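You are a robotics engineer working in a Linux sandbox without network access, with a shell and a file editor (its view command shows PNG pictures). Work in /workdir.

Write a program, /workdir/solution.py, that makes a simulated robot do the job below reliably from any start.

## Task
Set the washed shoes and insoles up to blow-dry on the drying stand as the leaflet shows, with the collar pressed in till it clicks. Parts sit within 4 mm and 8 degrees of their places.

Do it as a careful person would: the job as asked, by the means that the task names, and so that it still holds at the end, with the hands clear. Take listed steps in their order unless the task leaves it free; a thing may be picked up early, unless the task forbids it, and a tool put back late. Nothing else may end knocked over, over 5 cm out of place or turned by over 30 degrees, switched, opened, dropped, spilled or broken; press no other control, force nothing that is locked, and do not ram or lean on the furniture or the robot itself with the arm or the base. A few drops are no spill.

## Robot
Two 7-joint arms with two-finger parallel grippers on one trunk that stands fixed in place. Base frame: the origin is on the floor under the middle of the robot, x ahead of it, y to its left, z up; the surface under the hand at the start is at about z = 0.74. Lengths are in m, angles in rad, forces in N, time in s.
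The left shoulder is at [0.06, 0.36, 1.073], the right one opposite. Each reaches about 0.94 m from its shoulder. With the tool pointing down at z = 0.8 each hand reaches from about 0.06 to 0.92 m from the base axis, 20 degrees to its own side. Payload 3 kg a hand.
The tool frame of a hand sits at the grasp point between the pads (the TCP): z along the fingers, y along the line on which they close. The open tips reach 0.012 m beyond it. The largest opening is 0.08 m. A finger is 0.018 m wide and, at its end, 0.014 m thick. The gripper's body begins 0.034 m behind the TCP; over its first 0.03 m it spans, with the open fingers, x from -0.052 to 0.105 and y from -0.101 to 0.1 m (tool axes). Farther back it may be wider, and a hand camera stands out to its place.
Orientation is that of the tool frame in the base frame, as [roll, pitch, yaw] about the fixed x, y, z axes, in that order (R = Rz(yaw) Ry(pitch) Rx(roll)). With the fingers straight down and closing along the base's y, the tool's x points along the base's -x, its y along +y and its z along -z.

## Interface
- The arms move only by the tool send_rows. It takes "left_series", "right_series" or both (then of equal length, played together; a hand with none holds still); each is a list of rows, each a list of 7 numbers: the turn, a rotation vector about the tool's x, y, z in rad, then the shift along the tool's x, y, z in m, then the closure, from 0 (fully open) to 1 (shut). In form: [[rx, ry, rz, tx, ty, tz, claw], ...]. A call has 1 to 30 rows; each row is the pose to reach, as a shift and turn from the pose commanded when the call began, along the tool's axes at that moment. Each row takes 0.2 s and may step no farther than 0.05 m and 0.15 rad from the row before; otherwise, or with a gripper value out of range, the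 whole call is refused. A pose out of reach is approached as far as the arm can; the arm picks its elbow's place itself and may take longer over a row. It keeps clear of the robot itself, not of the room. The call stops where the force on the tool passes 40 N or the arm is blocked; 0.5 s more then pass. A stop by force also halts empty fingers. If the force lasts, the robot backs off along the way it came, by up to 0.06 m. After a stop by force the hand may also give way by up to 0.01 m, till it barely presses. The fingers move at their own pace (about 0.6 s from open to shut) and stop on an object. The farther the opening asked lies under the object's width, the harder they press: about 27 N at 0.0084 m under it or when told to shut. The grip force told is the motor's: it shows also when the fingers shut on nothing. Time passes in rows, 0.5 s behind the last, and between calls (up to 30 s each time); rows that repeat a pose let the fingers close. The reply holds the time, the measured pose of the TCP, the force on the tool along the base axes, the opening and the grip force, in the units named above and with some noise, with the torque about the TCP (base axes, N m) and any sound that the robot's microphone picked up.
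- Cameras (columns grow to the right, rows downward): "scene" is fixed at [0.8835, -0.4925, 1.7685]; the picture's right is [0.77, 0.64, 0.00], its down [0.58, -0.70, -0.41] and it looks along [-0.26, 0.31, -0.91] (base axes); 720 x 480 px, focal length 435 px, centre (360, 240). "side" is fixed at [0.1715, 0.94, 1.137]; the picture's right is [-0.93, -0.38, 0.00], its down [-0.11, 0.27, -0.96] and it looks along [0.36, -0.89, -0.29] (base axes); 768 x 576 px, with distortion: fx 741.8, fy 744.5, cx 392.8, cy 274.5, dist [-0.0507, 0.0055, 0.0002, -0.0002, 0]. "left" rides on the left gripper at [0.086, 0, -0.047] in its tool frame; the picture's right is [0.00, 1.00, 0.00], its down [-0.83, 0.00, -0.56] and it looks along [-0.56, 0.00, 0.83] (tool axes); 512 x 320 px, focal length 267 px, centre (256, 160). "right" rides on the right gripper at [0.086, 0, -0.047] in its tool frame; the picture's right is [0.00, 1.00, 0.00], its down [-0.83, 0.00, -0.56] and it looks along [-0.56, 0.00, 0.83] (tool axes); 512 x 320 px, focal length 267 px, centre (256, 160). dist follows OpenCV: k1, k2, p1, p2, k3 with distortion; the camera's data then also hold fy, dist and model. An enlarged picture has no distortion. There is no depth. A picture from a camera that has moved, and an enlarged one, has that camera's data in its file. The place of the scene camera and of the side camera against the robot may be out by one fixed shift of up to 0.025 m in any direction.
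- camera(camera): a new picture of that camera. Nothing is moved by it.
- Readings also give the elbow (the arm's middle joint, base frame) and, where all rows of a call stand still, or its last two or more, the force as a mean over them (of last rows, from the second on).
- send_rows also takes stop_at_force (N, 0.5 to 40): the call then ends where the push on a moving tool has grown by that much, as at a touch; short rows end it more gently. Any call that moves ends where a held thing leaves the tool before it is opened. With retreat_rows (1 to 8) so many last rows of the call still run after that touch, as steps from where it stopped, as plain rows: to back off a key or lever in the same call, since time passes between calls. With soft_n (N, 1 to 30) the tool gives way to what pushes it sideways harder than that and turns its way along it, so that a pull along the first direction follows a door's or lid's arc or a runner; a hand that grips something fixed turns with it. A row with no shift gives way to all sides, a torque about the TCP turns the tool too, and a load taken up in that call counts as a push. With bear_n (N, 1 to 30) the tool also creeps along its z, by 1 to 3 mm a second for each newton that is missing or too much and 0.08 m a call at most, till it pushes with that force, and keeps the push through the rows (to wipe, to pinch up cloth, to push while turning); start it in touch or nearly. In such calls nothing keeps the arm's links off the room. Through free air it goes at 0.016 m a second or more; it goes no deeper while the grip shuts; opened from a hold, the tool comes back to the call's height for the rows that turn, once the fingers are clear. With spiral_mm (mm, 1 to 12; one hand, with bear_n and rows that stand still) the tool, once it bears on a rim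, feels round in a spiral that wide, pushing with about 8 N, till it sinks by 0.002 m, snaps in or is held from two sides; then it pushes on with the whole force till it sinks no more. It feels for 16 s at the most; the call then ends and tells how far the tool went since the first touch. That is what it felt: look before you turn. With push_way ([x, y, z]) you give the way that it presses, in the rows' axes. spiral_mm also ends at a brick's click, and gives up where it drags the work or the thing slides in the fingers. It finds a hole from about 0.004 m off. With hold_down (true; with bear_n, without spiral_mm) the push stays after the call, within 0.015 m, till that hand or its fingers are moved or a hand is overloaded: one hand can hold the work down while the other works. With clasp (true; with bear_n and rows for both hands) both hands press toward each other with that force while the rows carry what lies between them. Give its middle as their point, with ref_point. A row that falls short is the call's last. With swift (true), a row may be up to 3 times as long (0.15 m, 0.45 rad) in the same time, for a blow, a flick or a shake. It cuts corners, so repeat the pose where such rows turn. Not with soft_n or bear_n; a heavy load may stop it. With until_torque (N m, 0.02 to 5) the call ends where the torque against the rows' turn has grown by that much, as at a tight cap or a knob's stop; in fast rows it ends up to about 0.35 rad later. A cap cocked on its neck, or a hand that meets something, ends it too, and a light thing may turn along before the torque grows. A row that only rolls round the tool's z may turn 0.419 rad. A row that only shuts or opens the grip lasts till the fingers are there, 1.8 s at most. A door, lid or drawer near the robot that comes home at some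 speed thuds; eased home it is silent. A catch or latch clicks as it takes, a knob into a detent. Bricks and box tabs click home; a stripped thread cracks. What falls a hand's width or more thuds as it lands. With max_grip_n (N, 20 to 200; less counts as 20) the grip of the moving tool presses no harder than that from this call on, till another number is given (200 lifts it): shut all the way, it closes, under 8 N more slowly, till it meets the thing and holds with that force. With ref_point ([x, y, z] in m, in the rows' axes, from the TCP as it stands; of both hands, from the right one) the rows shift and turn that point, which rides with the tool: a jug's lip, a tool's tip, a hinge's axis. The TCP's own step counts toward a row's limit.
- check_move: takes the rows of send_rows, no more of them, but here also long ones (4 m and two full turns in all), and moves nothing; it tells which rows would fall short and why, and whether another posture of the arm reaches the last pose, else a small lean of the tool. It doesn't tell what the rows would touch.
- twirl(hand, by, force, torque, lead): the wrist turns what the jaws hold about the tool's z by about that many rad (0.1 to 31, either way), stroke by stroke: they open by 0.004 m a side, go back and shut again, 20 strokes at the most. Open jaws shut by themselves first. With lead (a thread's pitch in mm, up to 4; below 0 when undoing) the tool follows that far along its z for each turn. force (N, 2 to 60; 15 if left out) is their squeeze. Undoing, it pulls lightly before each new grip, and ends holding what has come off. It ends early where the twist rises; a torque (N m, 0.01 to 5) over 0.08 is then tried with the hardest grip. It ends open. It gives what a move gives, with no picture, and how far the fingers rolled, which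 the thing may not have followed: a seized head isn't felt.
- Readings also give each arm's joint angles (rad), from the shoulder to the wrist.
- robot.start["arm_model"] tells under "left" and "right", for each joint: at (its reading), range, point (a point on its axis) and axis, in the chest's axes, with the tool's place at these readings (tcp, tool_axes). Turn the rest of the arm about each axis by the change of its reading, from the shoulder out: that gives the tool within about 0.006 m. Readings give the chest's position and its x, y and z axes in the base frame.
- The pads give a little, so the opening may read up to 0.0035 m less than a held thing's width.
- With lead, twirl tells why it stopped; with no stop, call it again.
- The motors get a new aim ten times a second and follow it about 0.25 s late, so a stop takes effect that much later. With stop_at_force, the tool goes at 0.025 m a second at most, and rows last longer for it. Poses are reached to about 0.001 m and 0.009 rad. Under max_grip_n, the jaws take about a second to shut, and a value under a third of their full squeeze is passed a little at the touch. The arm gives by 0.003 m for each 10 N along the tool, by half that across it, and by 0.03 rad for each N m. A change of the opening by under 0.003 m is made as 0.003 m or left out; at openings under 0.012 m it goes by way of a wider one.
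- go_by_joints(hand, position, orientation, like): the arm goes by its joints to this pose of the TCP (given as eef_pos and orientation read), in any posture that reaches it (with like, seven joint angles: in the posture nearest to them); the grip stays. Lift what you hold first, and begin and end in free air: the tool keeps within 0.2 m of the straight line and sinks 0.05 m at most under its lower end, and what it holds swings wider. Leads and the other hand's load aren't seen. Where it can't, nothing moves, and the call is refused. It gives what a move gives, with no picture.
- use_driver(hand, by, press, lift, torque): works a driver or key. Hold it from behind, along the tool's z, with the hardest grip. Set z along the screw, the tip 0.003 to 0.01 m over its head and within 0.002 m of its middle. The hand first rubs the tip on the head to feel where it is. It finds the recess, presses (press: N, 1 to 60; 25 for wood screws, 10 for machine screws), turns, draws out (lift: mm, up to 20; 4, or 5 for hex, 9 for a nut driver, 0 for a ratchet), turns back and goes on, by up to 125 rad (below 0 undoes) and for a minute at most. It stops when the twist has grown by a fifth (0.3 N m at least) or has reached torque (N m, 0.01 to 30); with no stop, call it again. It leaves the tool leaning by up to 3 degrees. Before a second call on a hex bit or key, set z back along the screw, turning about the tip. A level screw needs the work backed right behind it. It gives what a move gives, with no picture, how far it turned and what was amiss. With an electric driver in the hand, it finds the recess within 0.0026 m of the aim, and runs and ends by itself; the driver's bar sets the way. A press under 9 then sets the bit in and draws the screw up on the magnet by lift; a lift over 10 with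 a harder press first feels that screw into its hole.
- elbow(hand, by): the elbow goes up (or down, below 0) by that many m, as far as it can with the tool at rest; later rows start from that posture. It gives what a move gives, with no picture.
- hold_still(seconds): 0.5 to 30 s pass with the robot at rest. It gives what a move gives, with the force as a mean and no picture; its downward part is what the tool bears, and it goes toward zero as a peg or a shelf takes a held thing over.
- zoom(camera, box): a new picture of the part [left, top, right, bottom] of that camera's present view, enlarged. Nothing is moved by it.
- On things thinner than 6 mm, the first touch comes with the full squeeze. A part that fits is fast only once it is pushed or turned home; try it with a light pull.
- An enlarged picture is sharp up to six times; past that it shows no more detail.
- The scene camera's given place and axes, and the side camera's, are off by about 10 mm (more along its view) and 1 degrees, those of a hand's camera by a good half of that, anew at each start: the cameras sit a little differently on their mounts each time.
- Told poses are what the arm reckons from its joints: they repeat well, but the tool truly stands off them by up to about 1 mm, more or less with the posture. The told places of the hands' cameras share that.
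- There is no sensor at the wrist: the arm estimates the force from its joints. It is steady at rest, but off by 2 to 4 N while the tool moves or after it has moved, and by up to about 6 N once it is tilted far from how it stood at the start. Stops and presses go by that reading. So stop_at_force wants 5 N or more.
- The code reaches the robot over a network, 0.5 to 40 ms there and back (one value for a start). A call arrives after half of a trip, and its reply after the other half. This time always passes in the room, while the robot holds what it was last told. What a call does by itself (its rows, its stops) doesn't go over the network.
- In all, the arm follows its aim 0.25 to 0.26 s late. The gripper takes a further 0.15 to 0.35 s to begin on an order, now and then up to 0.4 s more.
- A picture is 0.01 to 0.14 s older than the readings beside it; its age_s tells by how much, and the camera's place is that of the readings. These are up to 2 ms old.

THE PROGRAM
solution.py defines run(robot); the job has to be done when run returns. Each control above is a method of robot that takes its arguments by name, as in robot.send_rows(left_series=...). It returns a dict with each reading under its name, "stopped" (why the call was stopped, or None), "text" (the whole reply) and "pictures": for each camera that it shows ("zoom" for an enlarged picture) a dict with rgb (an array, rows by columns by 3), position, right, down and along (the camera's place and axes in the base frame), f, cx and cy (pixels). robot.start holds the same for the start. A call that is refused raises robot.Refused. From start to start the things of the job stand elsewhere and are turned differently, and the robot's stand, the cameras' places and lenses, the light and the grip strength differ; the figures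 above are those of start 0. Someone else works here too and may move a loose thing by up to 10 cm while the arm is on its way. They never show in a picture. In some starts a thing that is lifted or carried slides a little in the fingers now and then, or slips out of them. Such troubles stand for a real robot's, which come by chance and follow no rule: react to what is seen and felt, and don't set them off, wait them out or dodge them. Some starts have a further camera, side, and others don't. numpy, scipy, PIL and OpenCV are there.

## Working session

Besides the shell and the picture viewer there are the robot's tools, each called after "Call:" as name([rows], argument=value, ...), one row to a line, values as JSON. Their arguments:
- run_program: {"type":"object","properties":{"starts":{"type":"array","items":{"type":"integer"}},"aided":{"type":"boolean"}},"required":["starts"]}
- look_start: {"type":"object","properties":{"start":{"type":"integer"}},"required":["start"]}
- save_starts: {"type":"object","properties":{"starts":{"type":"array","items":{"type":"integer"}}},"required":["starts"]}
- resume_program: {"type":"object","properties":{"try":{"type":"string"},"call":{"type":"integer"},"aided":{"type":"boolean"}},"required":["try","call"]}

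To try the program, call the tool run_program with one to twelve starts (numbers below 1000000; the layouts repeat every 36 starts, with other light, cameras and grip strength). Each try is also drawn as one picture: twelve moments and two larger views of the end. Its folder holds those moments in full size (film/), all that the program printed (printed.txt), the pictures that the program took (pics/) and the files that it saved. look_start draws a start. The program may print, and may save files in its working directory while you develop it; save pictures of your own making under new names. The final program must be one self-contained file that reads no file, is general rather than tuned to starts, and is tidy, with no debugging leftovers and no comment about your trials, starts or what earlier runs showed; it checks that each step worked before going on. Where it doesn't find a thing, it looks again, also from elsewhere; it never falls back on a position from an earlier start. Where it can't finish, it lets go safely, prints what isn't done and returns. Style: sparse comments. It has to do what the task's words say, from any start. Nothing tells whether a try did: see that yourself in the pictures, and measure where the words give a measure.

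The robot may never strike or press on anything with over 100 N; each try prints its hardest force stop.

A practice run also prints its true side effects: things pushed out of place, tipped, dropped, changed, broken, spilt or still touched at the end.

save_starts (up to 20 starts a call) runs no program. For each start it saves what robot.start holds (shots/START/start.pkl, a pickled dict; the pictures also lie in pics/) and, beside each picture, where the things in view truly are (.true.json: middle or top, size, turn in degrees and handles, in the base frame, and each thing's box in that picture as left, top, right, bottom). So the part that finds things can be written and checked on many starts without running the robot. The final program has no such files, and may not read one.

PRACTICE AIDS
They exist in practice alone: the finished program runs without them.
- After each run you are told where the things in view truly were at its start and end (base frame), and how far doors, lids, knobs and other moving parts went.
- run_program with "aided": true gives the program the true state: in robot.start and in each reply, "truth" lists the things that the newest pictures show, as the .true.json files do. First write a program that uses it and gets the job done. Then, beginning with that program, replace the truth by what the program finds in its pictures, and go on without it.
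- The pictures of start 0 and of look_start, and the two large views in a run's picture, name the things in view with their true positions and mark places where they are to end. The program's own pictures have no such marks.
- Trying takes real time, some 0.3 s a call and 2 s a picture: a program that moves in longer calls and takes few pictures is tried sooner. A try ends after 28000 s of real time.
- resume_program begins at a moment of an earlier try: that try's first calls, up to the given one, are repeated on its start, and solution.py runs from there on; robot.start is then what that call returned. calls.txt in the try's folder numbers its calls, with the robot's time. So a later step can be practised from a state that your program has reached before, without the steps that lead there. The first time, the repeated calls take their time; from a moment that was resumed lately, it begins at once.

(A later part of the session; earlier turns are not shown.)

Call:
run_program(starts=[235,236,237,238,239,240,241,242,243,244,245,246])

```text
start 235: the program ran to its end; ended at 813 s after 608 calls; force stops 0; side effects: none; picture: runs/078_start235/film.png
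truly, at the start (base frame, m): drying stand middle [0.647, -0.053, 0.761], turned -17.0 degrees; washed green shoe middle [0.517, 0.231, 0.774], turned 86.0 degrees; washed insole middle [0.898, 0.275, 0.782], turned -104.0 degrees; pipe joiner middle [0.836, -0.41, 0.771], turned -75.0 degrees; air spout middle [0.485, -0.288, 0.768], turned 146.0 degrees; washed green shoe middle [0.667, 0.303, 0.774], turned -51.0 degrees; washed insole middle [0.937, 0.266, 0.782], turned -104.0 degrees; pipe joiner middle [0.641, -0.545, 0.771], turned 81.0 degrees; air spout middle [0.529, -0.422, 0.768], turned 40.0 degrees; scent cartridge middle [0.621, -0.434, 0.751], turned -83.0 degrees; travel hair dryer middle [0.685, -0.313, 0.762], turned 122.0 degrees; dryer collar middle [0.703, -0.445, 0.76], turned -104.0 degrees; wooden dryer holder middle [0.838, -0.29, 0.758], turned -90.0 degrees
truly, at the end (base frame, m): drying stand middle [0.647, -0.053, 0.761], turned -17.0 degrees; washed green shoe middle [0.577, -0.076, 0.786], turned -18.0 degrees; washed insole middle [0.62, 0.065, 0.784], turned -17.0 degrees; pipe joiner middle [0.698, -0.115, 0.789], turned -74.0 degrees; air spout middle [0.661, -0.103, 0.822], turned -17.0 degrees; washed green shoe middle [0.605, 0.006, 0.786], turned -18.0 degrees; washed insole middle [0.56, -0.134, 0.784], turned -17.0 degrees; pipe joiner middle [0.725, -0.031, 0.789], turned 101.0 degrees; air spout middle [0.687, -0.02, 0.823], turned -17.0 degrees; scent cartridge middle [0.773, -0.092, 0.769], turned 162.0 degrees; travel hair dryer middle [0.816, -0.106, 0.855], turned -17.0 degrees; dryer collar middle [0.773, -0.092, 0.794], turned -98.0 degrees
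All parts are in place.
real 509 robot 813 calls 608 q3 0.73

start 236: the program ran to its end; ended at 753 s after 587 calls; force stops 0; side effects: none; picture: runs/078_start236/film.png
truly, at the start (base frame, m): drying stand middle [0.66, 0.072, 0.761], turned -87.0 degrees; washed green shoe middle [0.426, 0.479, 0.774], turned 4.0 degrees; washed insole middle [0.786, 0.38, 0.782], turned -100.0 degrees; pipe joiner middle [0.447, 0.014, 0.771], turned -19.0 degrees; air spout middle [0.531, -0.283, 0.768], turned -101.0 degrees; washed green shoe middle [0.612, 0.411, 0.774], turned -85.0 degrees; washed insole middle [0.826, 0.373, 0.782], turned -100.0 degrees; pipe joiner middle [0.413, -0.102, 0.771], turned -149.0 degrees; air spout middle [0.593, -0.185, 0.768], turned -100.0 degrees; scent cartridge middle [0.48, -0.108, 0.751], turned -2.0 degrees; travel hair dryer middle [0.722, -0.22, 0.817], turned -91.0 degrees; dryer collar middle [0.637, -0.435, 0.76], turned -70.0 degrees; wooden dryer holder middle [0.723, -0.175, 0.758], turned -91.0 degrees; leaflet middle [0.91, -0.037, 0.873], turned -89.0 degrees
truly, at the end (base frame, m): drying stand middle [0.66, 0.073, 0.761], turned -87.0 degrees; washed green shoe middle [0.701, 0.133, 0.786], turned -87.0 degrees; washed insole middle [0.553, 0.125, 0.784], turned -87.0 degrees; pipe joiner middle [0.62, 0.003, 0.789], turned -25.0 degrees; air spout middle [0.706, 0.047, 0.822], turned -87.0 degrees; washed green shoe middle [0.615, 0.13, 0.786], turned -87.0 degrees; washed insole middle [0.757, 0.137, 0.784], turned -87.0 degrees; pipe joiner middle [0.708, 0.008, 0.789], turned -121.0 degrees; air spout middle [0.619, 0.042, 0.822], turned -88.0 degrees; scent cartridge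 middle [0.667, -0.058, 0.769], turned 93.0 degrees; travel hair dryer middle [0.67, -0.104, 0.855], turned -86.0 degrees; dryer collar middle [0.667, -0.059, 0.794], turned -24.0 degrees
All parts are in place.
real 485 robot 753 calls 587 q3 0.51

start 237: the program ran to its end; ended at 791 s after 628 calls; force stops 0; side effects: none; picture: runs/078_start237/film.png
truly, at the start (base frame, m): drying stand middle [0.618, 0.058, 0.761], turned -93.0 degrees; washed green shoe middle [0.371, 0.267, 0.774], turned -152.0 degrees; washed insole middle [0.724, 0.357, 0.782], turned -87.0 degrees; pipe joiner middle [0.413, -0.21, 0.771], turned 35.0 degrees; air spout middle [0.556, -0.29, 0.768], turned 4.0 degrees; washed green shoe middle [0.601, 0.368, 0.774], turned -58.0 degrees; washed insole middle [0.764, 0.358, 0.782], turned -87.0 degrees; pipe joiner middle [0.313, -0.193, 0.771], turned 46.0 degrees; air spout middle [0.517, -0.2, 0.768], turned -98.0 degrees; scent cartridge middle [0.39, 0.025, 0.751], turned 5.0 degrees; travel hair dryer middle [0.719, -0.39, 0.761], turned -67.0 degrees; dryer collar middle [0.48, -0.415, 0.76], turned -128.0 degrees; wooden dryer holder middle [0.738, -0.19, 0.758], turned -90.0 degrees; wooden insole holder middle [0.745, 0.358, 0.76], turned -87.0 degrees; leaflet middle [0.904, 0.049, 0.873], turned -89.0 degrees
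truly, at the end (base frame, m): drying stand middle [0.618, 0.058, 0.761], turned -93.0 degrees; washed green shoe middle [0.577, 0.12, 0.786], turned -93.0 degrees; washed insole middle [0.517, 0.122, 0.784], turned -93.0 degrees; pipe joiner middle [0.658, -0.011, 0.789], turned 31.0 degrees; air spout middle [0.573, 0.032, 0.822], turned -94.0 degrees; washed green shoe middle [0.664, 0.116, 0.786], turned -93.0 degrees; washed insole middle [0.725, 0.113, 0.784], turned -93.0 degrees; pipe joiner middle [0.571, -0.007, 0.789], turned 86.0 degrees; air spout middle [0.66, 0.029, 0.822], turned -93.0 degrees; scent cartridge middle [0.611, -0.074, 0.769], turned 87.0 degrees; travel hair dryer middle [0.607, -0.118, 0.855], turned -95.0 degrees; dryer collar middle [0.611, -0.074, 0.794], turned -99.0 degrees
All parts are in place.
real 541 robot 791 calls 628 q3 0.71

start 238: the program ran to its end; ended at 839 s after 642 calls; force stops 0; side effects: none; picture: runs/078_start238/film.png
truly, at the start (base frame, m): drying stand middle [0.627, 0.02, 0.761], turned -90.0 degrees; washed green shoe middle [0.417, 0.279, 0.774], turned -109.0 degrees; washed insole middle [0.739, 0.335, 0.782], turned -95.0 degrees; pipe joiner middle [0.477, -0.269, 0.772], turned -118.0 degrees; air spout middle [0.779, -0.092, 0.768], turned -82.0 degrees; washed green shoe middle [0.639, 0.34, 0.774], turned -105.0 degrees; washed insole middle [0.779, 0.332, 0.782], turned -95.0 degrees; pipe joiner middle [0.582, -0.386, 0.771], turned 61.0 degrees; air spout middle [0.411, -0.096, 0.768], turned -78.0 degrees; scent cartridge middle [0.428, -0.193, 0.751], turned 80.0 degrees; travel hair dryer middle [0.462, -0.33, 0.761], turned -23.0 degrees; dryer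 collar middle [0.835, -0.272, 0.76], turned 100.0 degrees; wooden insole holder middle [0.761, 0.334, 0.76], turned -95.0 degrees; wooden dryer holder middle [0.738, -0.24, 0.758], turned -90.0 degrees; leaflet middle [0.922, 0.01, 0.873], turned -90.0 degrees
truly, at the end (base frame, m): drying stand middle [0.627, 0.02, 0.761], turned -90.0 degrees; washed green shoe middle [0.671, 0.08, 0.786], turned -89.0 degrees; washed insole middle [0.524, 0.082, 0.784], turned -90.0 degrees; pipe joiner middle [0.584, -0.047, 0.789], turned -33.0 degrees; air spout middle [0.584, -0.008, 0.822], turned -91.0 degrees; washed green shoe middle [0.585, 0.079, 0.786], turned -89.0 degrees; washed insole middle [0.731, 0.081, 0.784], turned -90.0 degrees; pipe joiner middle [0.671, -0.047, 0.789], turned 101.0 degrees; air spout middle [0.67, -0.008, 0.822], turned -89.0 degrees; scent cartridge middle [0.628, -0.112, 0.769], turned 90.0 degrees; travel hair dryer middle [0.628, -0.156, 0.855], turned -90.0 degrees; dryer collar middle [0.627, -0.112, 0.794], turned 137.0 degrees
All parts are in place.
real 550 robot 839 calls 642 q3 1.05

start 239: the program ran to its end; ended at 333 s after 263 calls; force stops 0; side effects: none; picture: runs/078_start239/film.png
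truly, at the start (base frame, m): drying stand middle [0.62, 0.124, 0.761], turned -89.0 degrees; washed green shoe middle [0.326, 0.188, 0.774], turned -111.0 degrees; washed insole middle [0.709, 0.431, 0.782], turned -100.0 degrees; pipe joiner middle [0.787, 0.071, 0.771], turned 145.0 degrees; air spout middle [0.539, -0.356, 0.768], turned 179.0 degrees; washed green shoe middle [0.553, 0.442, 0.774], turned -77.0 degrees; washed insole middle [0.748, 0.424, 0.782], turned -100.0 degrees; pipe joiner middle [0.437, 0.106, 0.771], turned -168.0 degrees; air spout middle [0.485, -0.262, 0.768], turned -128.0 degrees; scent cartridge middle [0.523, -0.125, 0.751], turned -5.0 degrees; travel hair dryer middle [0.803, -0.261, 0.761], turned -100.0 degrees; dryer collar middle [0.651, -0.271, 0.76], turned -70.0 degrees; wooden insole holder middle [0.73, 0.427, 0.76], turned -100.0 degrees; wooden dryer holder middle [0.734, -0.13, 0.758], turned -85.0 degrees
truly, at the end (base frame, m): drying stand middle [0.62, 0.124, 0.761], turned -89.0 degrees; washed green shoe middle [0.326, 0.188, 0.774], turned -111.0 degrees; washed insole middle [0.709, 0.431, 0.782], turned -100.0 degrees; pipe joiner middle [0.787, 0.071, 0.771], turned 145.0 degrees; air spout middle [0.539, -0.356, 0.768], turned 179.0 degrees; washed green shoe middle [0.553, 0.442, 0.774], turned -77.0 degrees; washed insole middle [0.748, 0.424, 0.782], turned -100.0 degrees; pipe joiner middle [0.437, 0.106, 0.771], turned -168.0 degrees; air spout middle [0.485, -0.262, 0.768], turned -128.0 degrees; scent cartridge middle [0.523, -0.125, 0.751], turned -5.0 degrees; travel hair dryer middle [0.803, -0.261, 0.761], turned -100.0 degrees; dryer collar middle [0.651, -0.271, 0.76], turned -70.0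 degrees
Cannot go on: the joiner cannot be found
Not in place: shoe, shoe, insole, insole, joiner, joiner, spout, spout, cartridge, collar, dryer
real 223 robot 333 calls 263 q3 0.35

start 240: the program ran to its end; ended at 985 s after 714 calls; force stops 0; side effects: none; picture: runs/078_start240/film.png
truly, at the start (base frame, m): drying stand middle [0.756, -0.04, 0.761], turned -85.0 degrees; washed green shoe middle [0.463, 0.337, 0.774], turned 47.0 degrees; washed insole middle [0.819, 0.298, 0.782], turned -94.0 degrees; pipe joiner middle [0.548, 0.061, 0.771], turned 63.0 degrees; air spout middle [0.502, -0.177, 0.768], turned 155.0 degrees; washed green shoe middle [0.654, 0.266, 0.774], turned -103.0 degrees; washed insole middle [0.859, 0.295, 0.782], turned -94.0 degrees; pipe joiner middle [0.846, -0.474, 0.771], turned -97.0 degrees; air spout middle [0.85, -0.394, 0.768], turned -165.0 degrees; scent cartridge middle [0.709, -0.332, 0.751], turned -50.0 degrees; travel hair dryer middle [0.668, -0.527, 0.761], turned -30.0 degrees; dryer collar middle [0.587, -0.348, 0.76], turned -135.0 degrees; wooden insole holder middle [0.84, 0.297, 0.76], turned -94.0 degrees
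truly, at the end (base frame, m): drying stand middle [0.756, -0.04, 0.761], turned -85.0 degrees; washed green shoe middle [0.707, 0.015, 0.786], turned -85.0 degrees; washed insole middle [0.851, 0.027, 0.784], turned -85.0 degrees; pipe joiner middle [0.806, -0.103, 0.789], turned 39.0 degrees; air spout middle [0.715, -0.071, 0.822], turned -86.0 degrees; washed green shoe middle [0.794, 0.022, 0.786], turned -85.0 degrees; washed insole middle [0.647, 0.012, 0.784], turned -85.0 degrees; pipe joiner middle [0.718, -0.111, 0.789], turned -29.0 degrees; air spout middle [0.803, -0.064, 0.822], turned -86.0 degrees; scent cartridge middle [0.768, -0.171, 0.769], turned -85.0 degrees; travel hair dryer middle [0.771, -0.216, 0.855], turned -85.0 degrees; dryer collar middle [0.767, -0.171, 0.794], turned -97.0 degrees
All parts are in place.
real 670 robot 985 calls 714 q3 0.95

start 241: the program ran to its end; ended at 934 s after 701 calls; force stops 0; side effects: none; picture: runs/078_start241/film.png
truly, at the start (base frame, m): drying stand middle [0.73, -0.003, 0.761], turned -90.0 degrees; washed green shoe middle [0.476, 0.282, 0.774], turned 80.0 degrees; washed insole middle [0.825, 0.29, 0.782], turned -94.0 degrees; pipe joiner middle [0.672, -0.276, 0.771], turned -68.0 degrees; air spout middle [0.515, 0.014, 0.768], turned -72.0 degrees; washed green shoe middle [0.693, 0.325, 0.774], turned 87.0 degrees; washed insole middle [0.865, 0.287, 0.782], turned -94.0 degrees; pipe joiner middle [0.574, -0.102, 0.771], turned 74.0 degrees; air spout middle [0.58, -0.218, 0.768], turned 177.0 degrees; scent cartridge middle [0.557, -0.437, 0.751], turned -175.0 degrees; travel hair dryer middle [0.887, -0.356, 0.761], turned 57.0 degrees; dryer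 collar middle [0.732, -0.405, 0.76], turned -15.0 degrees; wooden insole holder middle [0.847, 0.289, 0.76], turned -94.0 degrees; leaflet middle [1.021, 0.038, 0.873], turned -90.0 degrees
truly, at the end (base frame, m): drying stand middle [0.73, -0.003, 0.761], turned -90.0 degrees; washed green shoe middle [0.686, 0.056, 0.786], turned -90.0 degrees; washed insole middle [0.83, 0.058, 0.784], turned -90.0 degrees; pipe joiner middle [0.775, -0.07, 0.789], turned -57.0 degrees; air spout middle [0.687, -0.031, 0.822], turned -90.0 degrees; washed green shoe middle [0.773, 0.057, 0.786], turned -89.0 degrees; washed insole middle [0.626, 0.058, 0.784], turned -90.0 degrees; pipe joiner middle [0.687, -0.07, 0.789], turned 79.0 degrees; air spout middle [0.774, -0.031, 0.822], turned -88.0 degrees; scent cartridge middle [0.731, -0.135, 0.769], turned -90.0 degrees; travel hair dryer middle [0.731, -0.179, 0.855], turned -90.0 degrees; dryer collar middle [0.731, -0.135, 0.794], turned 16.0 degrees
All parts are in place.
real 634 robot 934 calls 701 q3 0.84

start 242: the program ran to its end; ended at 953 s after 718 calls; force stops 0; side effects: none; picture: runs/078_start242/film.png
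truly, at the start (base frame, m): drying stand middle [0.521, 0.123, 0.761], turned 168.0 degrees; washed green shoe middle [0.462, 0.416, 0.774], turned 171.0 degrees; washed insole middle [0.732, 0.389, 0.782], turned -88.0 degrees; pipe joiner middle [0.506, -0.175, 0.771], turned -105.0 degrees; air spout middle [0.634, -0.112, 0.768], turned -90.0 degrees; washed green shoe middle [0.632, 0.452, 0.774], turned -96.0 degrees; washed insole middle [0.772, 0.391, 0.782], turned -88.0 degrees; pipe joiner middle [0.574, -0.206, 0.771], turned 71.0 degrees; air spout middle [0.744, 0.007, 0.768], turned 87.0 degrees; scent cartridge middle [0.556, -0.094, 0.751], turned -178.0 degrees; travel hair dryer middle [0.898, -0.142, 0.761], turned 47.0 degrees; dryer collar middle [0.703, -0.293, 0.76], turned 29.0 degrees; wooden dryer holder middle [0.723, -0.13, 0.758], turned -90.0 degrees; wooden insole holder middle [0.754, 0.39, 0.76], turned -88.0 degrees
truly, at the end (base frame, m): drying stand middle [0.521, 0.123, 0.761], turned 168.0 degrees; washed green shoe middle [0.57, 0.067, 0.786], turned 167.0 degrees; washed insole middle [0.56, 0.008, 0.784], turned 168.0 degrees; pipe joiner middle [0.447, 0.094, 0.789], turned -69.0 degrees; air spout middle [0.485, 0.087, 0.822], turned 170.0 degrees; washed green shoe middle [0.589, 0.154, 0.786], turned 168.0 degrees; washed insole middle [0.602, 0.212, 0.784], turned 168.0 degrees; pipe joiner middle [0.465, 0.18, 0.789], turned 89.0 degrees; air spout middle [0.503, 0.171, 0.822], turned 166.0 degrees; scent cartridge middle [0.391, 0.15, 0.769], turned 168.0 degrees; travel hair dryer middle [0.349, 0.16, 0.855], turned 168.0 degrees; dryer collar middle [0.392, 0.15, 0.794], turned 53.0 degrees
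All parts are in place.
real 649 robot 953 calls 718 q3 0.54

start 243: the program ran to its end; ended at 1000 s after 833 calls; force stops 0; side effects: none; picture: runs/078_start243/film.png
truly, at the start (base frame, m): drying stand middle [0.673, 0.11, 0.761], turned -90.0 degrees; washed green shoe middle [0.407, 0.336, 0.774], turned 41.0 degrees; washed insole middle [0.766, 0.415, 0.782], turned -90.0 degrees; pipe joiner middle [0.889, -0.098, 0.771], turned 47.0 degrees; air spout middle [0.451, 0.029, 0.768], turned 29.0 degrees; washed green shoe middle [0.616, 0.426, 0.774], turned -99.0 degrees; washed insole middle [0.806, 0.415, 0.782], turned -90.0 degrees; pipe joiner middle [0.459, 0.124, 0.771], turned 4.0 degrees; air spout middle [0.644, -0.138, 0.768], turned 74.0 degrees; scent cartridge middle [0.627, -0.361, 0.751], turned -121.0 degrees; travel hair dryer middle [0.796, -0.366, 0.762], turned -58.0 degrees; dryer collar middle [0.489, -0.227, 0.76], turned -31.0 degrees; wooden dryer holder middle [0.788, -0.14, 0.758], turned -90.0 degrees
truly, at the end (base frame, m): drying stand middle [0.668, 0.111, 0.761], turned -89.0 degrees; washed green shoe middle [0.622, 0.169, 0.786], turned -89.0 degrees; washed insole middle [0.563, 0.167, 0.784], turned -89.0 degrees; pipe joiner middle [0.626, 0.043, 0.789], turned -10.0 degrees; air spout middle [0.713, 0.083, 0.822], turned -89.0 degrees; washed green shoe middle [0.71, 0.172, 0.786], turned -88.0 degrees; washed insole middle [0.77, 0.174, 0.784], turned -89.0 degrees; pipe joiner middle [0.713, 0.044, 0.789], turned -21.0 degrees; air spout middle [0.625, 0.082, 0.822], turned -89.0 degrees; scent cartridge middle [0.671, -0.022, 0.769], turned -88.0 degrees; travel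 hair dryer middle [0.672, -0.066, 0.855], turned -88.0 degrees; dryer collar middle [0.671, -0.021, 0.794], turned -15.0 degrees
All parts are in place.
real 625 robot 1000 calls 833 q3 0.62

start 244: the program ran to its end; ended at 994 s after 772 calls; force stops 0; side effects: none; picture: runs/078_start244/film.png
truly, at the start (base frame, m): drying stand middle [0.701, 0.172, 0.761], turned 179.0 degrees; washed green shoe middle [0.548, 0.407, 0.774], turned 6.0 degrees; washed insole middle [0.822, 0.413, 0.782], turned -92.0 degrees; pipe joiner middle [0.549, -0.154, 0.771], turned -29.0 degrees; air spout middle [0.702, -0.045, 0.768], turned -112.0 degrees; washed green shoe middle [0.74, 0.451, 0.774], turned -92.0 degrees; washed insole middle [0.862, 0.412, 0.782], turned -92.0 degrees; pipe joiner middle [0.798, -0.038, 0.771], turned 132.0 degrees; air spout middle [0.458, -0.027, 0.768], turned -88.0 degrees; scent cartridge middle [0.629, -0.195, 0.751], turned -48.0 degrees; travel hair dryer middle [0.848, -0.181, 0.817], turned -78.0 degrees; dryer collar middle [0.678, -0.319, 0.76], turned -166.0 degrees; wooden dryer holder middle [0.839, -0.137, 0.758], turned -78.0 degrees
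truly, at the end (base frame, m): drying stand middle [0.701, 0.172, 0.761], turned 179.0 degrees; washed green shoe middle [0.761, 0.215, 0.786], turned 179.0 degrees; washed insole middle [0.763, 0.275, 0.784], turned 179.0 degrees; pipe joiner middle [0.634, 0.217, 0.789], turned -3.0 degrees; air spout middle [0.672, 0.129, 0.822], turned 179.0 degrees; washed green shoe middle [0.76, 0.128, 0.786], turned 179.0 degrees; washed insole middle [0.759, 0.068, 0.784], turned 179.0 degrees; pipe joiner middle [0.633, 0.129, 0.789], turned 112.0 degrees; air spout middle [0.673, 0.216, 0.822], turned 178.0 degrees; scent cartridge middle [0.57, 0.174, 0.769], turned -1.0 degrees; travel hair dryer middle [0.524, 0.174, 0.855], turned -180.0 degrees; dryer collar middle [0.569, 0.174, 0.794], turned 4.0 degrees
All parts are in place.
real 641 robot 994 calls 772 q3 0.64

start 245: the program ran to its end; ended at 891 s after 618 calls; force stops 0; side effects: none; picture: runs/078_start245/film.png
truly, at the start (base frame, m): drying stand middle [0.571, 0.066, 0.761], turned 177.0 degrees; washed green shoe middle [0.505, 0.423, 0.774], turned 141.0 degrees; washed insole middle [0.764, 0.306, 0.782], turned -90.0 degrees; pipe joiner middle [0.539, -0.334, 0.771], turned 58.0 degrees; air spout middle [0.764, -0.152, 0.768], turned -171.0 degrees; washed green shoe middle [0.664, 0.362, 0.774], turned -80.0 degrees; washed insole middle [0.804, 0.306, 0.782], turned -90.0 degrees; pipe joiner middle [0.627, -0.123, 0.771], turned 74.0 degrees; air spout middle [0.454, -0.149, 0.768], turned 8.0 degrees; scent cartridge middle [0.601, -0.189, 0.751], turned 156.0 degrees; travel hair dryer middle [0.823, -0.343, 0.761], turned 57.0 degrees; dryer collar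 middle [0.667, -0.369, 0.76], turned -106.0 degrees; wooden dryer holder middle [0.788, -0.24, 0.758], turned -90.0 degrees; wooden insole holder middle [0.786, 0.306, 0.76], turned -90.0 degrees
truly, at the end (base frame, m): drying stand middle [0.571, 0.066, 0.761], turned 177.0 degrees; washed green shoe middle [0.629, 0.018, 0.786], turned 176.0 degrees; washed insole middle [0.626, -0.041, 0.784], turned 177.0 degrees; pipe joiner middle [0.501, 0.026, 0.789], turned 70.0 degrees; air spout middle [0.541, 0.025, 0.822], turned 179.0 degrees; washed green shoe middle [0.633, 0.107, 0.786], turned 177.0 degrees; washed insole middle [0.637, 0.166, 0.784], turned 177.0 degrees; pipe joiner middle [0.506, 0.114, 0.789], turned 98.0 degrees; air spout middle [0.546, 0.112, 0.822], turned 176.0 degrees; scent cartridge middle [0.439, 0.074, 0.769], turned 177.0 degrees; travel hair dryer middle [0.394, 0.075, 0.855], turned 177.0 degrees; dryer collar middle [0.439, 0.073, 0.794], turned -62.0 degrees
All parts are in place.
real 598 robot 891 calls 618 q3 0.58

start 246: the program ran to its end; ended at 1127 s after 767 calls; force stops 0; side effects: none; picture: runs/078_start246/film.png
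truly, at the start (base frame, m): drying stand middle [0.662, -0.09, 0.761], turned -93.0 degrees; washed green shoe middle [0.386, 0.125, 0.774], turned -154.0 degrees; washed insole middle [0.729, 0.241, 0.782], turned -85.0 degrees; pipe joiner middle [0.928, -0.293, 0.771], turned -167.0 degrees; air spout middle [0.505, -0.511, 0.768], turned 129.0 degrees; washed green shoe middle [0.637, 0.218, 0.774], turned -85.0 degrees; washed insole middle [0.769, 0.244, 0.782], turned -85.0 degrees; pipe joiner middle [0.442, -0.246, 0.771], turned -148.0 degrees; air spout middle [0.412, -0.144, 0.768], turned -1.0 degrees; scent cartridge middle [0.586, -0.357, 0.751], turned 10.0 degrees; travel hair dryer middle [0.718, -0.382, 0.817], turned -89.0 degrees; dryer collar middle [0.507, -0.344, 0.76], turned -177.0 degrees; wooden dryer holder middle [0.717, -0.337, 0.758], turned -89.0 degrees; wooden insole holder middle [0.751, 0.243, 0.76], turned -85.0 degrees; leaflet middle [0.93, -0.042, 0.873], turned -89.0 degrees
truly, at the end (base frame, m): drying stand middle [0.662, -0.09, 0.761], turned -93.0 degrees; washed green shoe middle [0.709, -0.031, 0.786], turned -92.0 degrees; washed insole middle [0.561, -0.024, 0.784], turned -93.0 degrees; pipe joiner middle [0.615, -0.155, 0.789], turned -126.0 degrees; air spout middle [0.706, -0.12, 0.822], turned -93.0 degrees; washed green shoe middle [0.622, -0.028, 0.786], turned -92.0 degrees; washed insole middle [0.765, -0.034, 0.784], turned -93.0 degrees; pipe joiner middle [0.703, -0.159, 0.789], turned -149.0 degrees; air spout middle [0.616, -0.116, 0.822], turned -92.0 degrees; scent cartridge middle [0.657, -0.222, 0.769], turned 87.0 degrees; travel hair dryer middle [0.654, -0.266, 0.855], turned -93.0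 degrees; dryer collar middle [0.656, -0.222, 0.794], turned -170.0 degrees; wooden dryer holder middle [0.707, -0.341, 0.758], turned -86.0 degrees
All parts are in place.
real 748 robot 1126 calls 767 q3 0.87
```

```bash
cd /workdir && grep -E "find|mounts" runs/078_start239/log.txt | cut -c1-150 | head -50; for d in runs/078_*; do echo "$d $(grep -c swivel $d/log.txt) $(grep swivel $d/log.txt | awk '{print}' | tail -1 | cut -c1-100)"; done; cat src/e_find.py
```

```text
[57 63s] find leaflet 1.07 [921.  141.   -0.   -0.   -0.  -88.9]
[57 63s] find stand 1.04 [618.3 121.1  -0.   -0.   -0.  -88.6]
[57 63s] mounts {'left': array([  5.64,   2.05, -12.05,  -0.59,   0.32,  -0.28]), 'right': array([ 6.89, -6.31, -2.01, -0.01,  0.1 , -0.05])} cpu 0.1
[57 63s] find dryer holder 1.17 [ 737.3 -129.8    0.     0.     0.  -174.6]
[57 63s] find insole rack 1.03 [729.6 428.9   0.   -0.    0.   80.1]
[57 63s] find shoe 1.04 [ 326.6  186.3   -0.    -0.     0.  -111.2]
[57 63s] find shoe 1.02 [552.9 444.4   0.   -0.   -0.  -76.8]
[57 63s] find insole 1.12 [710.6 431.2  10.    3.8  -0.  -99.7]
[57 63s] find insole 0.97 [750.1 424.3  10.    4.   -0.  -99.7]
[57 63s] find spout 1.25 [ 486.2 -262.1    0.     0.     0.  -127.7]
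[57 63s] find spout 1.11 [ 541.2 -352.6    0.     0.    -0.   178.6]
[57 63s] find cartridge 1.34 [ 525.9 -123.7   -0.     0.    -0.    -4.5]
[57 63s] find collar 1.21 [ 654.9 -270.5   -0.     0.     0.     3.1]
[57 63s] find dryer 1.42 [ 881.8 -230.2   20.    84.     4.6 -100.7]
[57 63s] find joiner 1.16 [787.6  72.5   0.    0.    0.   -1.2]
[57 63s] find joiner 0.85 [ 749.5 -254.1    0.    -0.    -0.    29.2]
[57 63s] find joiner 0.87 [ 753.3 -258.2   -0.     0.     0.   127.5]
[57 63s] find joiner 0.88 [ 752.  -254.8    0.     0.    -0.    -2.1]
[57 63s] find joiner 0.86 [ 752.5 -254.8    0.     0.    -0.     1.4]
[113 143s] find joiner 0.86 [437.8 105.8   0.   -0.    0.  -12.9]
[113 143s] find joiner 0.84 [437.9 105.6  -0.    0.    0.  169.2]
[181 223s] find joiner 0.63 [ 730.5 -206.9    0.    -0.     0.    74. ]
[181 223s] find joiner 0.6 [ 724.6 -198.7   62.2 -179.6    1.2    3.4]
[245 300s] find joiner 0.86 [438.2 105.7  -0.    0.    0.  166.2]
[245 300s] find joiner 0.74 [ 982.  -191.2   34.7 -152.2   69.8  157.5]
runs/078_start235 4 [490 654s]   swivel 0 [ 2.3 -2.3 -3. ] -0.354 55.4
runs/078_start236 0 
runs/078_start237 8 [547 678s]   swivel 0 [ 0.1  1.6 -1.1] -0.197 55.4
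runs/078_start238 8 [522 674s]   swivel 0 [-3.6  0.  -0.8] -0.113 55.599999999999994
runs/078_start239 0 
runs/078_start240 9 [625 855s]   swivel 0 [0.2 0.8 1. ] 0.264 55.5
runs/078_start241 9 [583 778s]   swivel 0 [ 3.1 -0.9 -1.6] -0.054 55.4
runs/078_start242 0 
runs/078_start243 8 [680 800s]   swivel 0 [ 3.6 -1.5 -2.8] -0.188 55.599999999999994
runs/078_start244 0 
runs/078_start245 0 
runs/078_start246 8 [614 897s]   swivel 0 [-2.2 -0.7 -0.7] 0.356 55.5


# ---------------------------------------------------------------- finding things

# Per colour letter: log red/green, log blue/green and log brightness against the grey table, then their spreads.
PALETTE = {'w': (0, 0, 0, 0.025, 0.025, 0.45), 'c': (0.045, -0.05, 0.2, 0.02, 0.025, 0.4),
           'k': (-0.02, 0.01, -1.1, 0.06, 0.05, 0.45), 'n': (-0.08, 0.1, -1, 0.04, 0.04, 0.4),
           'f': (-0.05, 0.07, -0.3, 0.025, 0.025, 0.3), 't': (-0.19, 0.04, -0.3, 0.05, 0.025, 0.5),
           'b': (-0.22, 0.2, -0.35, 0.05, 0.04, 0.5), 'g': (-0.42, -0.19, -0.7, 0.15, 0.06, 0.4),
           'l': (-0.31, -0.95, -0.45, 0.09, 0.35, 0.5), 'y': (0.28, -1.1, -0.5, 0.06, 0.3, 0.4),
           'o': (0.77, -0.75, -0.75, 0.22, 0.28, 0.6), 'd': (0.24, -0.33, -0.35, 0.05, 0.1, 0.5),
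           'p': (0.19, 0.03, 0.15, 0.045, 0.04, 0.5)}
LETTERS = {letter: k for k, letter in enumerate(PALETTE)} | {'m': 0, 'h': 11}
RANDOM = np.random.default_rng(1)


def white_of(views):
    logs = np.log(np.vstack([view.rgb[::4, ::4].reshape(-1, 3) for view in views]) + 4.0)
    return np.median(logs - logs.mean(1, keepdims=True), 0) + np.median(logs)


def colours_of(view):
    """For each colour letter, how much each pixel belongs to it; grey counts for more where it shows edges."""
    if view.colours is None:
        r, g, b = (np.log(cv2.GaussianBlur(view.rgb.astype(np.float32), (0, 0), 0.8) + 4)
                   - view.arm.white.astype(np.float32)).transpose(2, 0, 1)
        features = r - g, b - g, (r + g + b) / 3
        odds = np.array([(1 + sum(((f - m) / s) ** 2 for f, m, s in zip(features, row, row[3:])) / 12) ** -7.5
                         / np.prod(row[3:]) ** 0.5 for row in PALETTE.values()], np.float32)
        odds /= odds.sum(0) + 1e-3
        slope = np.hypot(*np.gradient(view.smooth.mean(2)))
        busy = np.clip(cv2.GaussianBlur(np.minimum(slope, 0.25), (0, 0), view.f / 120) * 10 - 0.55, 0, 1)
        odds[LETTERS['n']] += odds[2] * np.clip(-2 * features[2] - 2, 0, 0.9)
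        grey, square = odds[:3].sum(0), np.ones((int(view.f / 14),) * 2)
        odds[:3] = ((grey - odds[2] * (1 - busy)) * (0.4 + 0.6 * busy),
                    cv2.morphologyEx(np.minimum(1.3 * odds[1] + 0.4 * odds[0], 1) * busy, cv2.MORPH_CLOSE, square),
                    np.maximum(odds[2], grey * np.clip(2 * cv2.morphologyEx(features[2], cv2.MORPH_BLACKHAT, square)
                                                       - 0.3, 0, 1)))
        view.colours = (odds * 255).astype(np.uint8)
    return view.colours


def cover(view, mesh, T):
    """The pixels that the mesh covers, with a small margin."""
    mask = np.zeros(view.rgb.shape[:2], np.uint8)
    corners = apply(T, mesh.triangles)
    pixels = view.project(corners[(apply(inv(view.T), corners)[..., 2] > 10).all(1)])[0]
    for triangle in pixels[(pixels.max(1) > 0).all(1) & (pixels.min(1) < view.size).all(1)]:
        cv2.fillConvexPoly(mask, triangle.astype(np.int32), 1)
    return cv2.dilate(mask, np.ones((5, 5))) > 0


def table_edges(views):
    """Where the grey top ends at the front and on the left, or None where the views don't tell."""
    def edge(steps, points):
        grey, seen = 0, 0
        for view in views:
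            pixels, inside = view.project(points)
            inside &= (pixels[..., 1] < 225) | (abs(pixels[..., 0] - view.centre[0]) < 60)
            grey += (inside * (sample(view.smooth, pixels)[..., 2] ** 2 > 0.5 * np.exp(view.arm.white[2]))
                     * (sample(colours_of(view)[0], pixels) > 70)).sum(1)
            seen += inside.sum(1)
        ends = np.flatnonzero((seen > 10) & (grey < 0.35 * seen))
        return steps[ends[0]] if len(ends) else None

    xs, ys = np.arange(400, 100, -5.0), np.arange(540, 850, 5.0)
    return (edge(xs, np.array([[(x, y, 0) for y in range(100, 560, 8)] for x in xs])),
            edge(ys, np.array([[(x, y, 0) for x in range(400, 1000, 8)] for y in ys])))


def tell_ends(thing, views, others):
    """Turns a joiner's model end for end if the dark disc shows at its other end; in doubt it stands upright."""
    def darkness(view, T):
        top = apply(T, (0, 0, 62.3))
        way = view.T[:3, 3] - top
        scale = view.f / length(way)
        rings = view.project(top)[0] + scale * np.multiply.outer((1.5, 9, 12, 18, 24), SPINS[:, :2, 0])
        light = 2 * np.log(sample(view.smooth, rings).mean(2))
        weight = max(dot(unit(way), T[:3, 2]) - 0.35, 0) * min(scale, 1) * view.sees(top[None], others)[0]
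        return weight * (np.percentile(light[1:], 75) - np.median(light[0]) - 0.5)

    over, least = thing.T @ shift(z=62) @ turn(x=180), -0.02 if thing.T[2, 2] < -0.9 else 0.06
    if thing.kind is JOINER and sum(darkness(view, over) - darkness(view, thing.T) for view in views) > least:
        log('FLIP')
        thing.T = over


class Clues:
    """The colours in some views, as far as the things already known don't account for them."""

    def __init__(self, views, known, table):
        self.views, self.known, self.table = views, [], table
        self.maps = [np.pad(colours_of(view) / np.float32(127.5) - 1, ((0, 0), (1, 1), (1, 1))) for view in views]
        for view, maps in zip(views, self.maps):
            maps[LETTERS['d'], maps[LETTERS['n']] > -0.3] = 0
            for mesh, T in view.hands:
                maps[:, 1:-1, 1:-1][:, cover(view, mesh, T)] = 0
        for thing in known:
            self.add(thing)

    def add(self, thing):
        self.known.append(thing)
        letters = PALETTE if thing.kind is LEAFLET else {'w', 'c', *thing.mesh.colours}
        own = [LETTERS[letter] for letter in letters]
        for view, maps in zip(self.views, self.maps):
            mask = cover(view, thing.mesh, thing.T)
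            values = np.maximum(maps[:, rows + 1, columns + 1], 0)
            values[LETTERS['n']] *= 'k' not in letters or values[LETTERS['k']] == 0
            values[own] = 0
            maps[:, rows + 1, columns + 1] = values
            fringe = np.pad(cv2.dilate(mask.astype(np.uint8), np.ones((9, 9))), 1) > 0
            maps[0, fringe] = np.minimum(maps[0, fringe], 0)

    def agreement(self, kind, poses, unseen=0.15, count=None):
        """How well the colours agree with each pose, from -1 to 1; unseen is the weight of spots that don't show."""
        spots, normals, letters = (part[:count] for part in kind.marks)
        total, weight = 0, 0.1 * len(spots)
        for view, maps in zip(self.views, self.maps):
            local = (inv(view.T) @ poses).astype(np.float32)
            points = local[:, :3, :3] @ spots.T + local[:, :3, 3:]
            depth = np.maximum(points[:, 2], 40)
            facing = np.maximum(-np.einsum('nik,nik->nk', local[:, :3, :3] @ normals.T, points), 0) * 350 / depth ** 2
            u, v = (np.clip(points[:, k] * view.f / depth + view.centre[k] + 1, 0, view.size[k] + 1).astype(int)
                    for k in (0, 1))
            values = maps[[LETTERS[letter] for letter in letters], v, u] * (points[:, 2] > 40)
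            total += (values * np.minimum(facing, 2)).sum(1)
            weight += (np.where(values == 0, unseen, 1) * np.minimum(facing, 2)).sum(1)
        return total / weight

    def guesses(self, kind, cue, turns):
        """Poses on the table that each put a spot of the cue colour on a pixel of that colour."""
        rays = []
        for view, maps in zip(self.views, self.maps):
            pixels = np.argwhere(maps[LETTERS[cue]] > 0.4)[:, ::-1] - 0.5
            ways = np.c_[(pixels - view.centre) / view.f, np.ones(len(pixels))] @ view.T[:3, :3].T
            ways = -ways[ways[:, 2] < -0.3] / ways[ways[:, 2] < -0.3, 2:]
            rays.append(np.c_[view.T[:3, 3] + ways * view.T[2, 3], -ways])
        rays = np.vstack(rays)
        rays = rays[self.table.holds(rays[:, :3] + 25 * rays[:, 3:]) & (rays[:, 0] > self.table.front + 10)]
        if not len(rays):
            return turns[:0]
        rays = RANDOM.choice(rays, len(turns))
        spots, _, letters = kind.marks
        spots, share = spots[letters == cue], RANDOM.random((len(turns), 1))
        spots = share * RANDOM.choice(spots, len(turns)) + (1 - share) * spots.mean(0)
        spots = np.einsum('nij,nj->ni', turns[:, :3, :3], spots)
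        poses = turns.copy()
        poses[:, :3, 3] = rays[:, :3] + rays[:, 3:] * (spots[:, 2:] + turns[:, 2:3, 3]) - spots
        return poses

    def climb(self, kind, poses, free):
        """Improves the most promising poses at random; returns the best ones with their agreement."""
        scores = np.concatenate([self.agreement(kind, poses[k:k + 1000], 0.6, 150) for k in range(0, len(poses), 1000)])
        centre = shift(*kind.mesh.centre)
        freedom = np.array([1, 1, 0.6 * free, free, free, float(kind is not LEAFLET)])
        freedom *= np.repeat([kind.mesh.radius, 1.3], 3)
        for keep, size in ((70, 0.2), (50, 0.15), (40, 0.1), (30, 0.07), (20, 0.05), (14, 0.03), (14, 0.02)):
            for _ in range(1 + 2 * free):
                best = np.argsort(-scores)
                cells = np.c_[poses[best, :2, 3] / 2 / size / freedom[0], poses[best, :3, 2] / 0.5,
                              poses[best, :3, 0] / 0.5 * (not kind.round)].round()
                best = best[np.sort(np.unique(cells, axis=0, return_index=True)[1])[:keep]]
                steps = RANDOM.normal(size=(len(best), 12, 6)) * size * freedom
                steps[:, 0] = 0
                trials = np.repeat(poses[best, None] @ centre, 12, 1).reshape(-1, 4, 4)
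                trials[:, :3, :3] = Rotation.from_rotvec(steps.reshape(-1, 6)[:, 3:]).as_matrix() @ trials[:, :3, :3]
                trials[:, :3, 3] += steps.reshape(-1, 6)[:, :3]
                trials = trials @ inv(centre)
                trials[:, 2, 3] += free * np.maximum(-kind.mesh.lowest(trials), 0)
                results = self.agreement(kind, trials, 0.6, 6000 // keep + 80).reshape(-1, 12)
                poses, scores = trials[results.argmax(1) + 12 * np.arange(len(best))], results.max(1)
        return poses[np.argsort(-scores)], -np.sort(-scores)

    def best_views(self, thing):
        def worth(view):
            return view.project(apply(thing.T, thing.kind.marks[0]))[1].mean() / length(view.T[:3, 3] - thing.middle)
        return sorted(self.views, key=worth)[-4:]

    def choose(self, kind, poses, free=False):
        """The thing, at one of the poses or near it, that fits best by colour and edges, and how well it does."""
        choice, tried = (-1, None), []
        if len(poses):
            poses, scores = self.climb(kind, poses, free)
            for T in poses[scores > 0.4 * scores[0]]:
                if len(tried) < 6 and all(kind.differ(T, other) for other in tried):
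                    tried.append(T)
                    choice = max(choice, self.refine(Thing(kind, T), free), key=first)
        for changes in (kind.reversals, kind.alike) if choice[1] else ():
            choice = max([choice, *(self.refine(Thing(kind, choice[1].T @ T), free) for T in changes)], key=first)
        return choice

    def refine(self, thing, free=False):
        views = self.best_views(thing)
        for reaches in ((9, 6, 4, 3), (4, 2.5, 2, 1.5)):
            found = fit(thing, views, self.known, reaches, LOOSE if free else thing.spread)
        tell_ends(thing, views, self.known)
        if any(other.kind is thing.kind and length(other.middle - thing.middle) < 20 for other in self.known):
            return -1, thing
        if not self.table.holds(thing.middle, 10):
            return -1, thing
        return found + self.agreement(thing.kind, thing.T[None])[0], thing

    def search(self, kind, fallen=False, rests=None):
        """Looks for a thing in one of these rests, in a usual one or, if fallen, in any pose at all."""
        if fallen:
            turns = np.tile(np.eye(4), (12000, 1, 1))
            downs = RANDOM.choice(kind.mesh.sides, len(turns), p=kind.mesh.side_shares)
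            downs = unit(downs + RANDOM.choice([0, 0.1, 0.6], (len(turns), 1)) * RANDOM.normal(size=downs.shape))
            across = unit(np.cross(downs, RANDOM.normal(size=downs.shape)))
            turns[:, :3, :3] = np.stack([across, np.cross(across, downs), -downs], 1)
            turns[:, 2, 3] = RANDOM.choice([0, 0, 0, 12, 42], len(turns)) - kind.mesh.lowest(turns)
        else:
            yaws = [-90] if kind is LEAFLET else range(0, 360, 5)
            turns = RANDOM.choice([turn(z=yaw) @ rest for yaw in yaws for rest in rests or kind.rests], 2500)
        cue = 'w' if fallen and kind is JOINER else kind.cue
        return self.choose(kind, self.guesses(kind, cue, turns), fallen)

    def racked(self, rack, slots):
        """The insoles that stand in these slots of the rack, each with how well it fits."""
        def attempt(ends):
            pair = [Thing(INSOLE, rack.T @ shift(0, y, 10) @ turn(z=end)) for y, end in zip(slots, ends)]
            for reaches in ((6, 4, 3), (3, 2, 1.5)):
                found = [fit(thing, self.best_views(thing), self.known + [t for t in pair if t is not thing], reaches,
                             (4, 0.5, 0, 0.1, 0, 0.02)) for thing in pair]
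            return [(share + self.agreement(INSOLE, thing.T[None])[0], thing) for share, thing in zip(found, pair)]

        return max(map(attempt, itertools.product((0, 180), repeat=len(slots))), key=lambda a: sum(c[0] for c in a))
```

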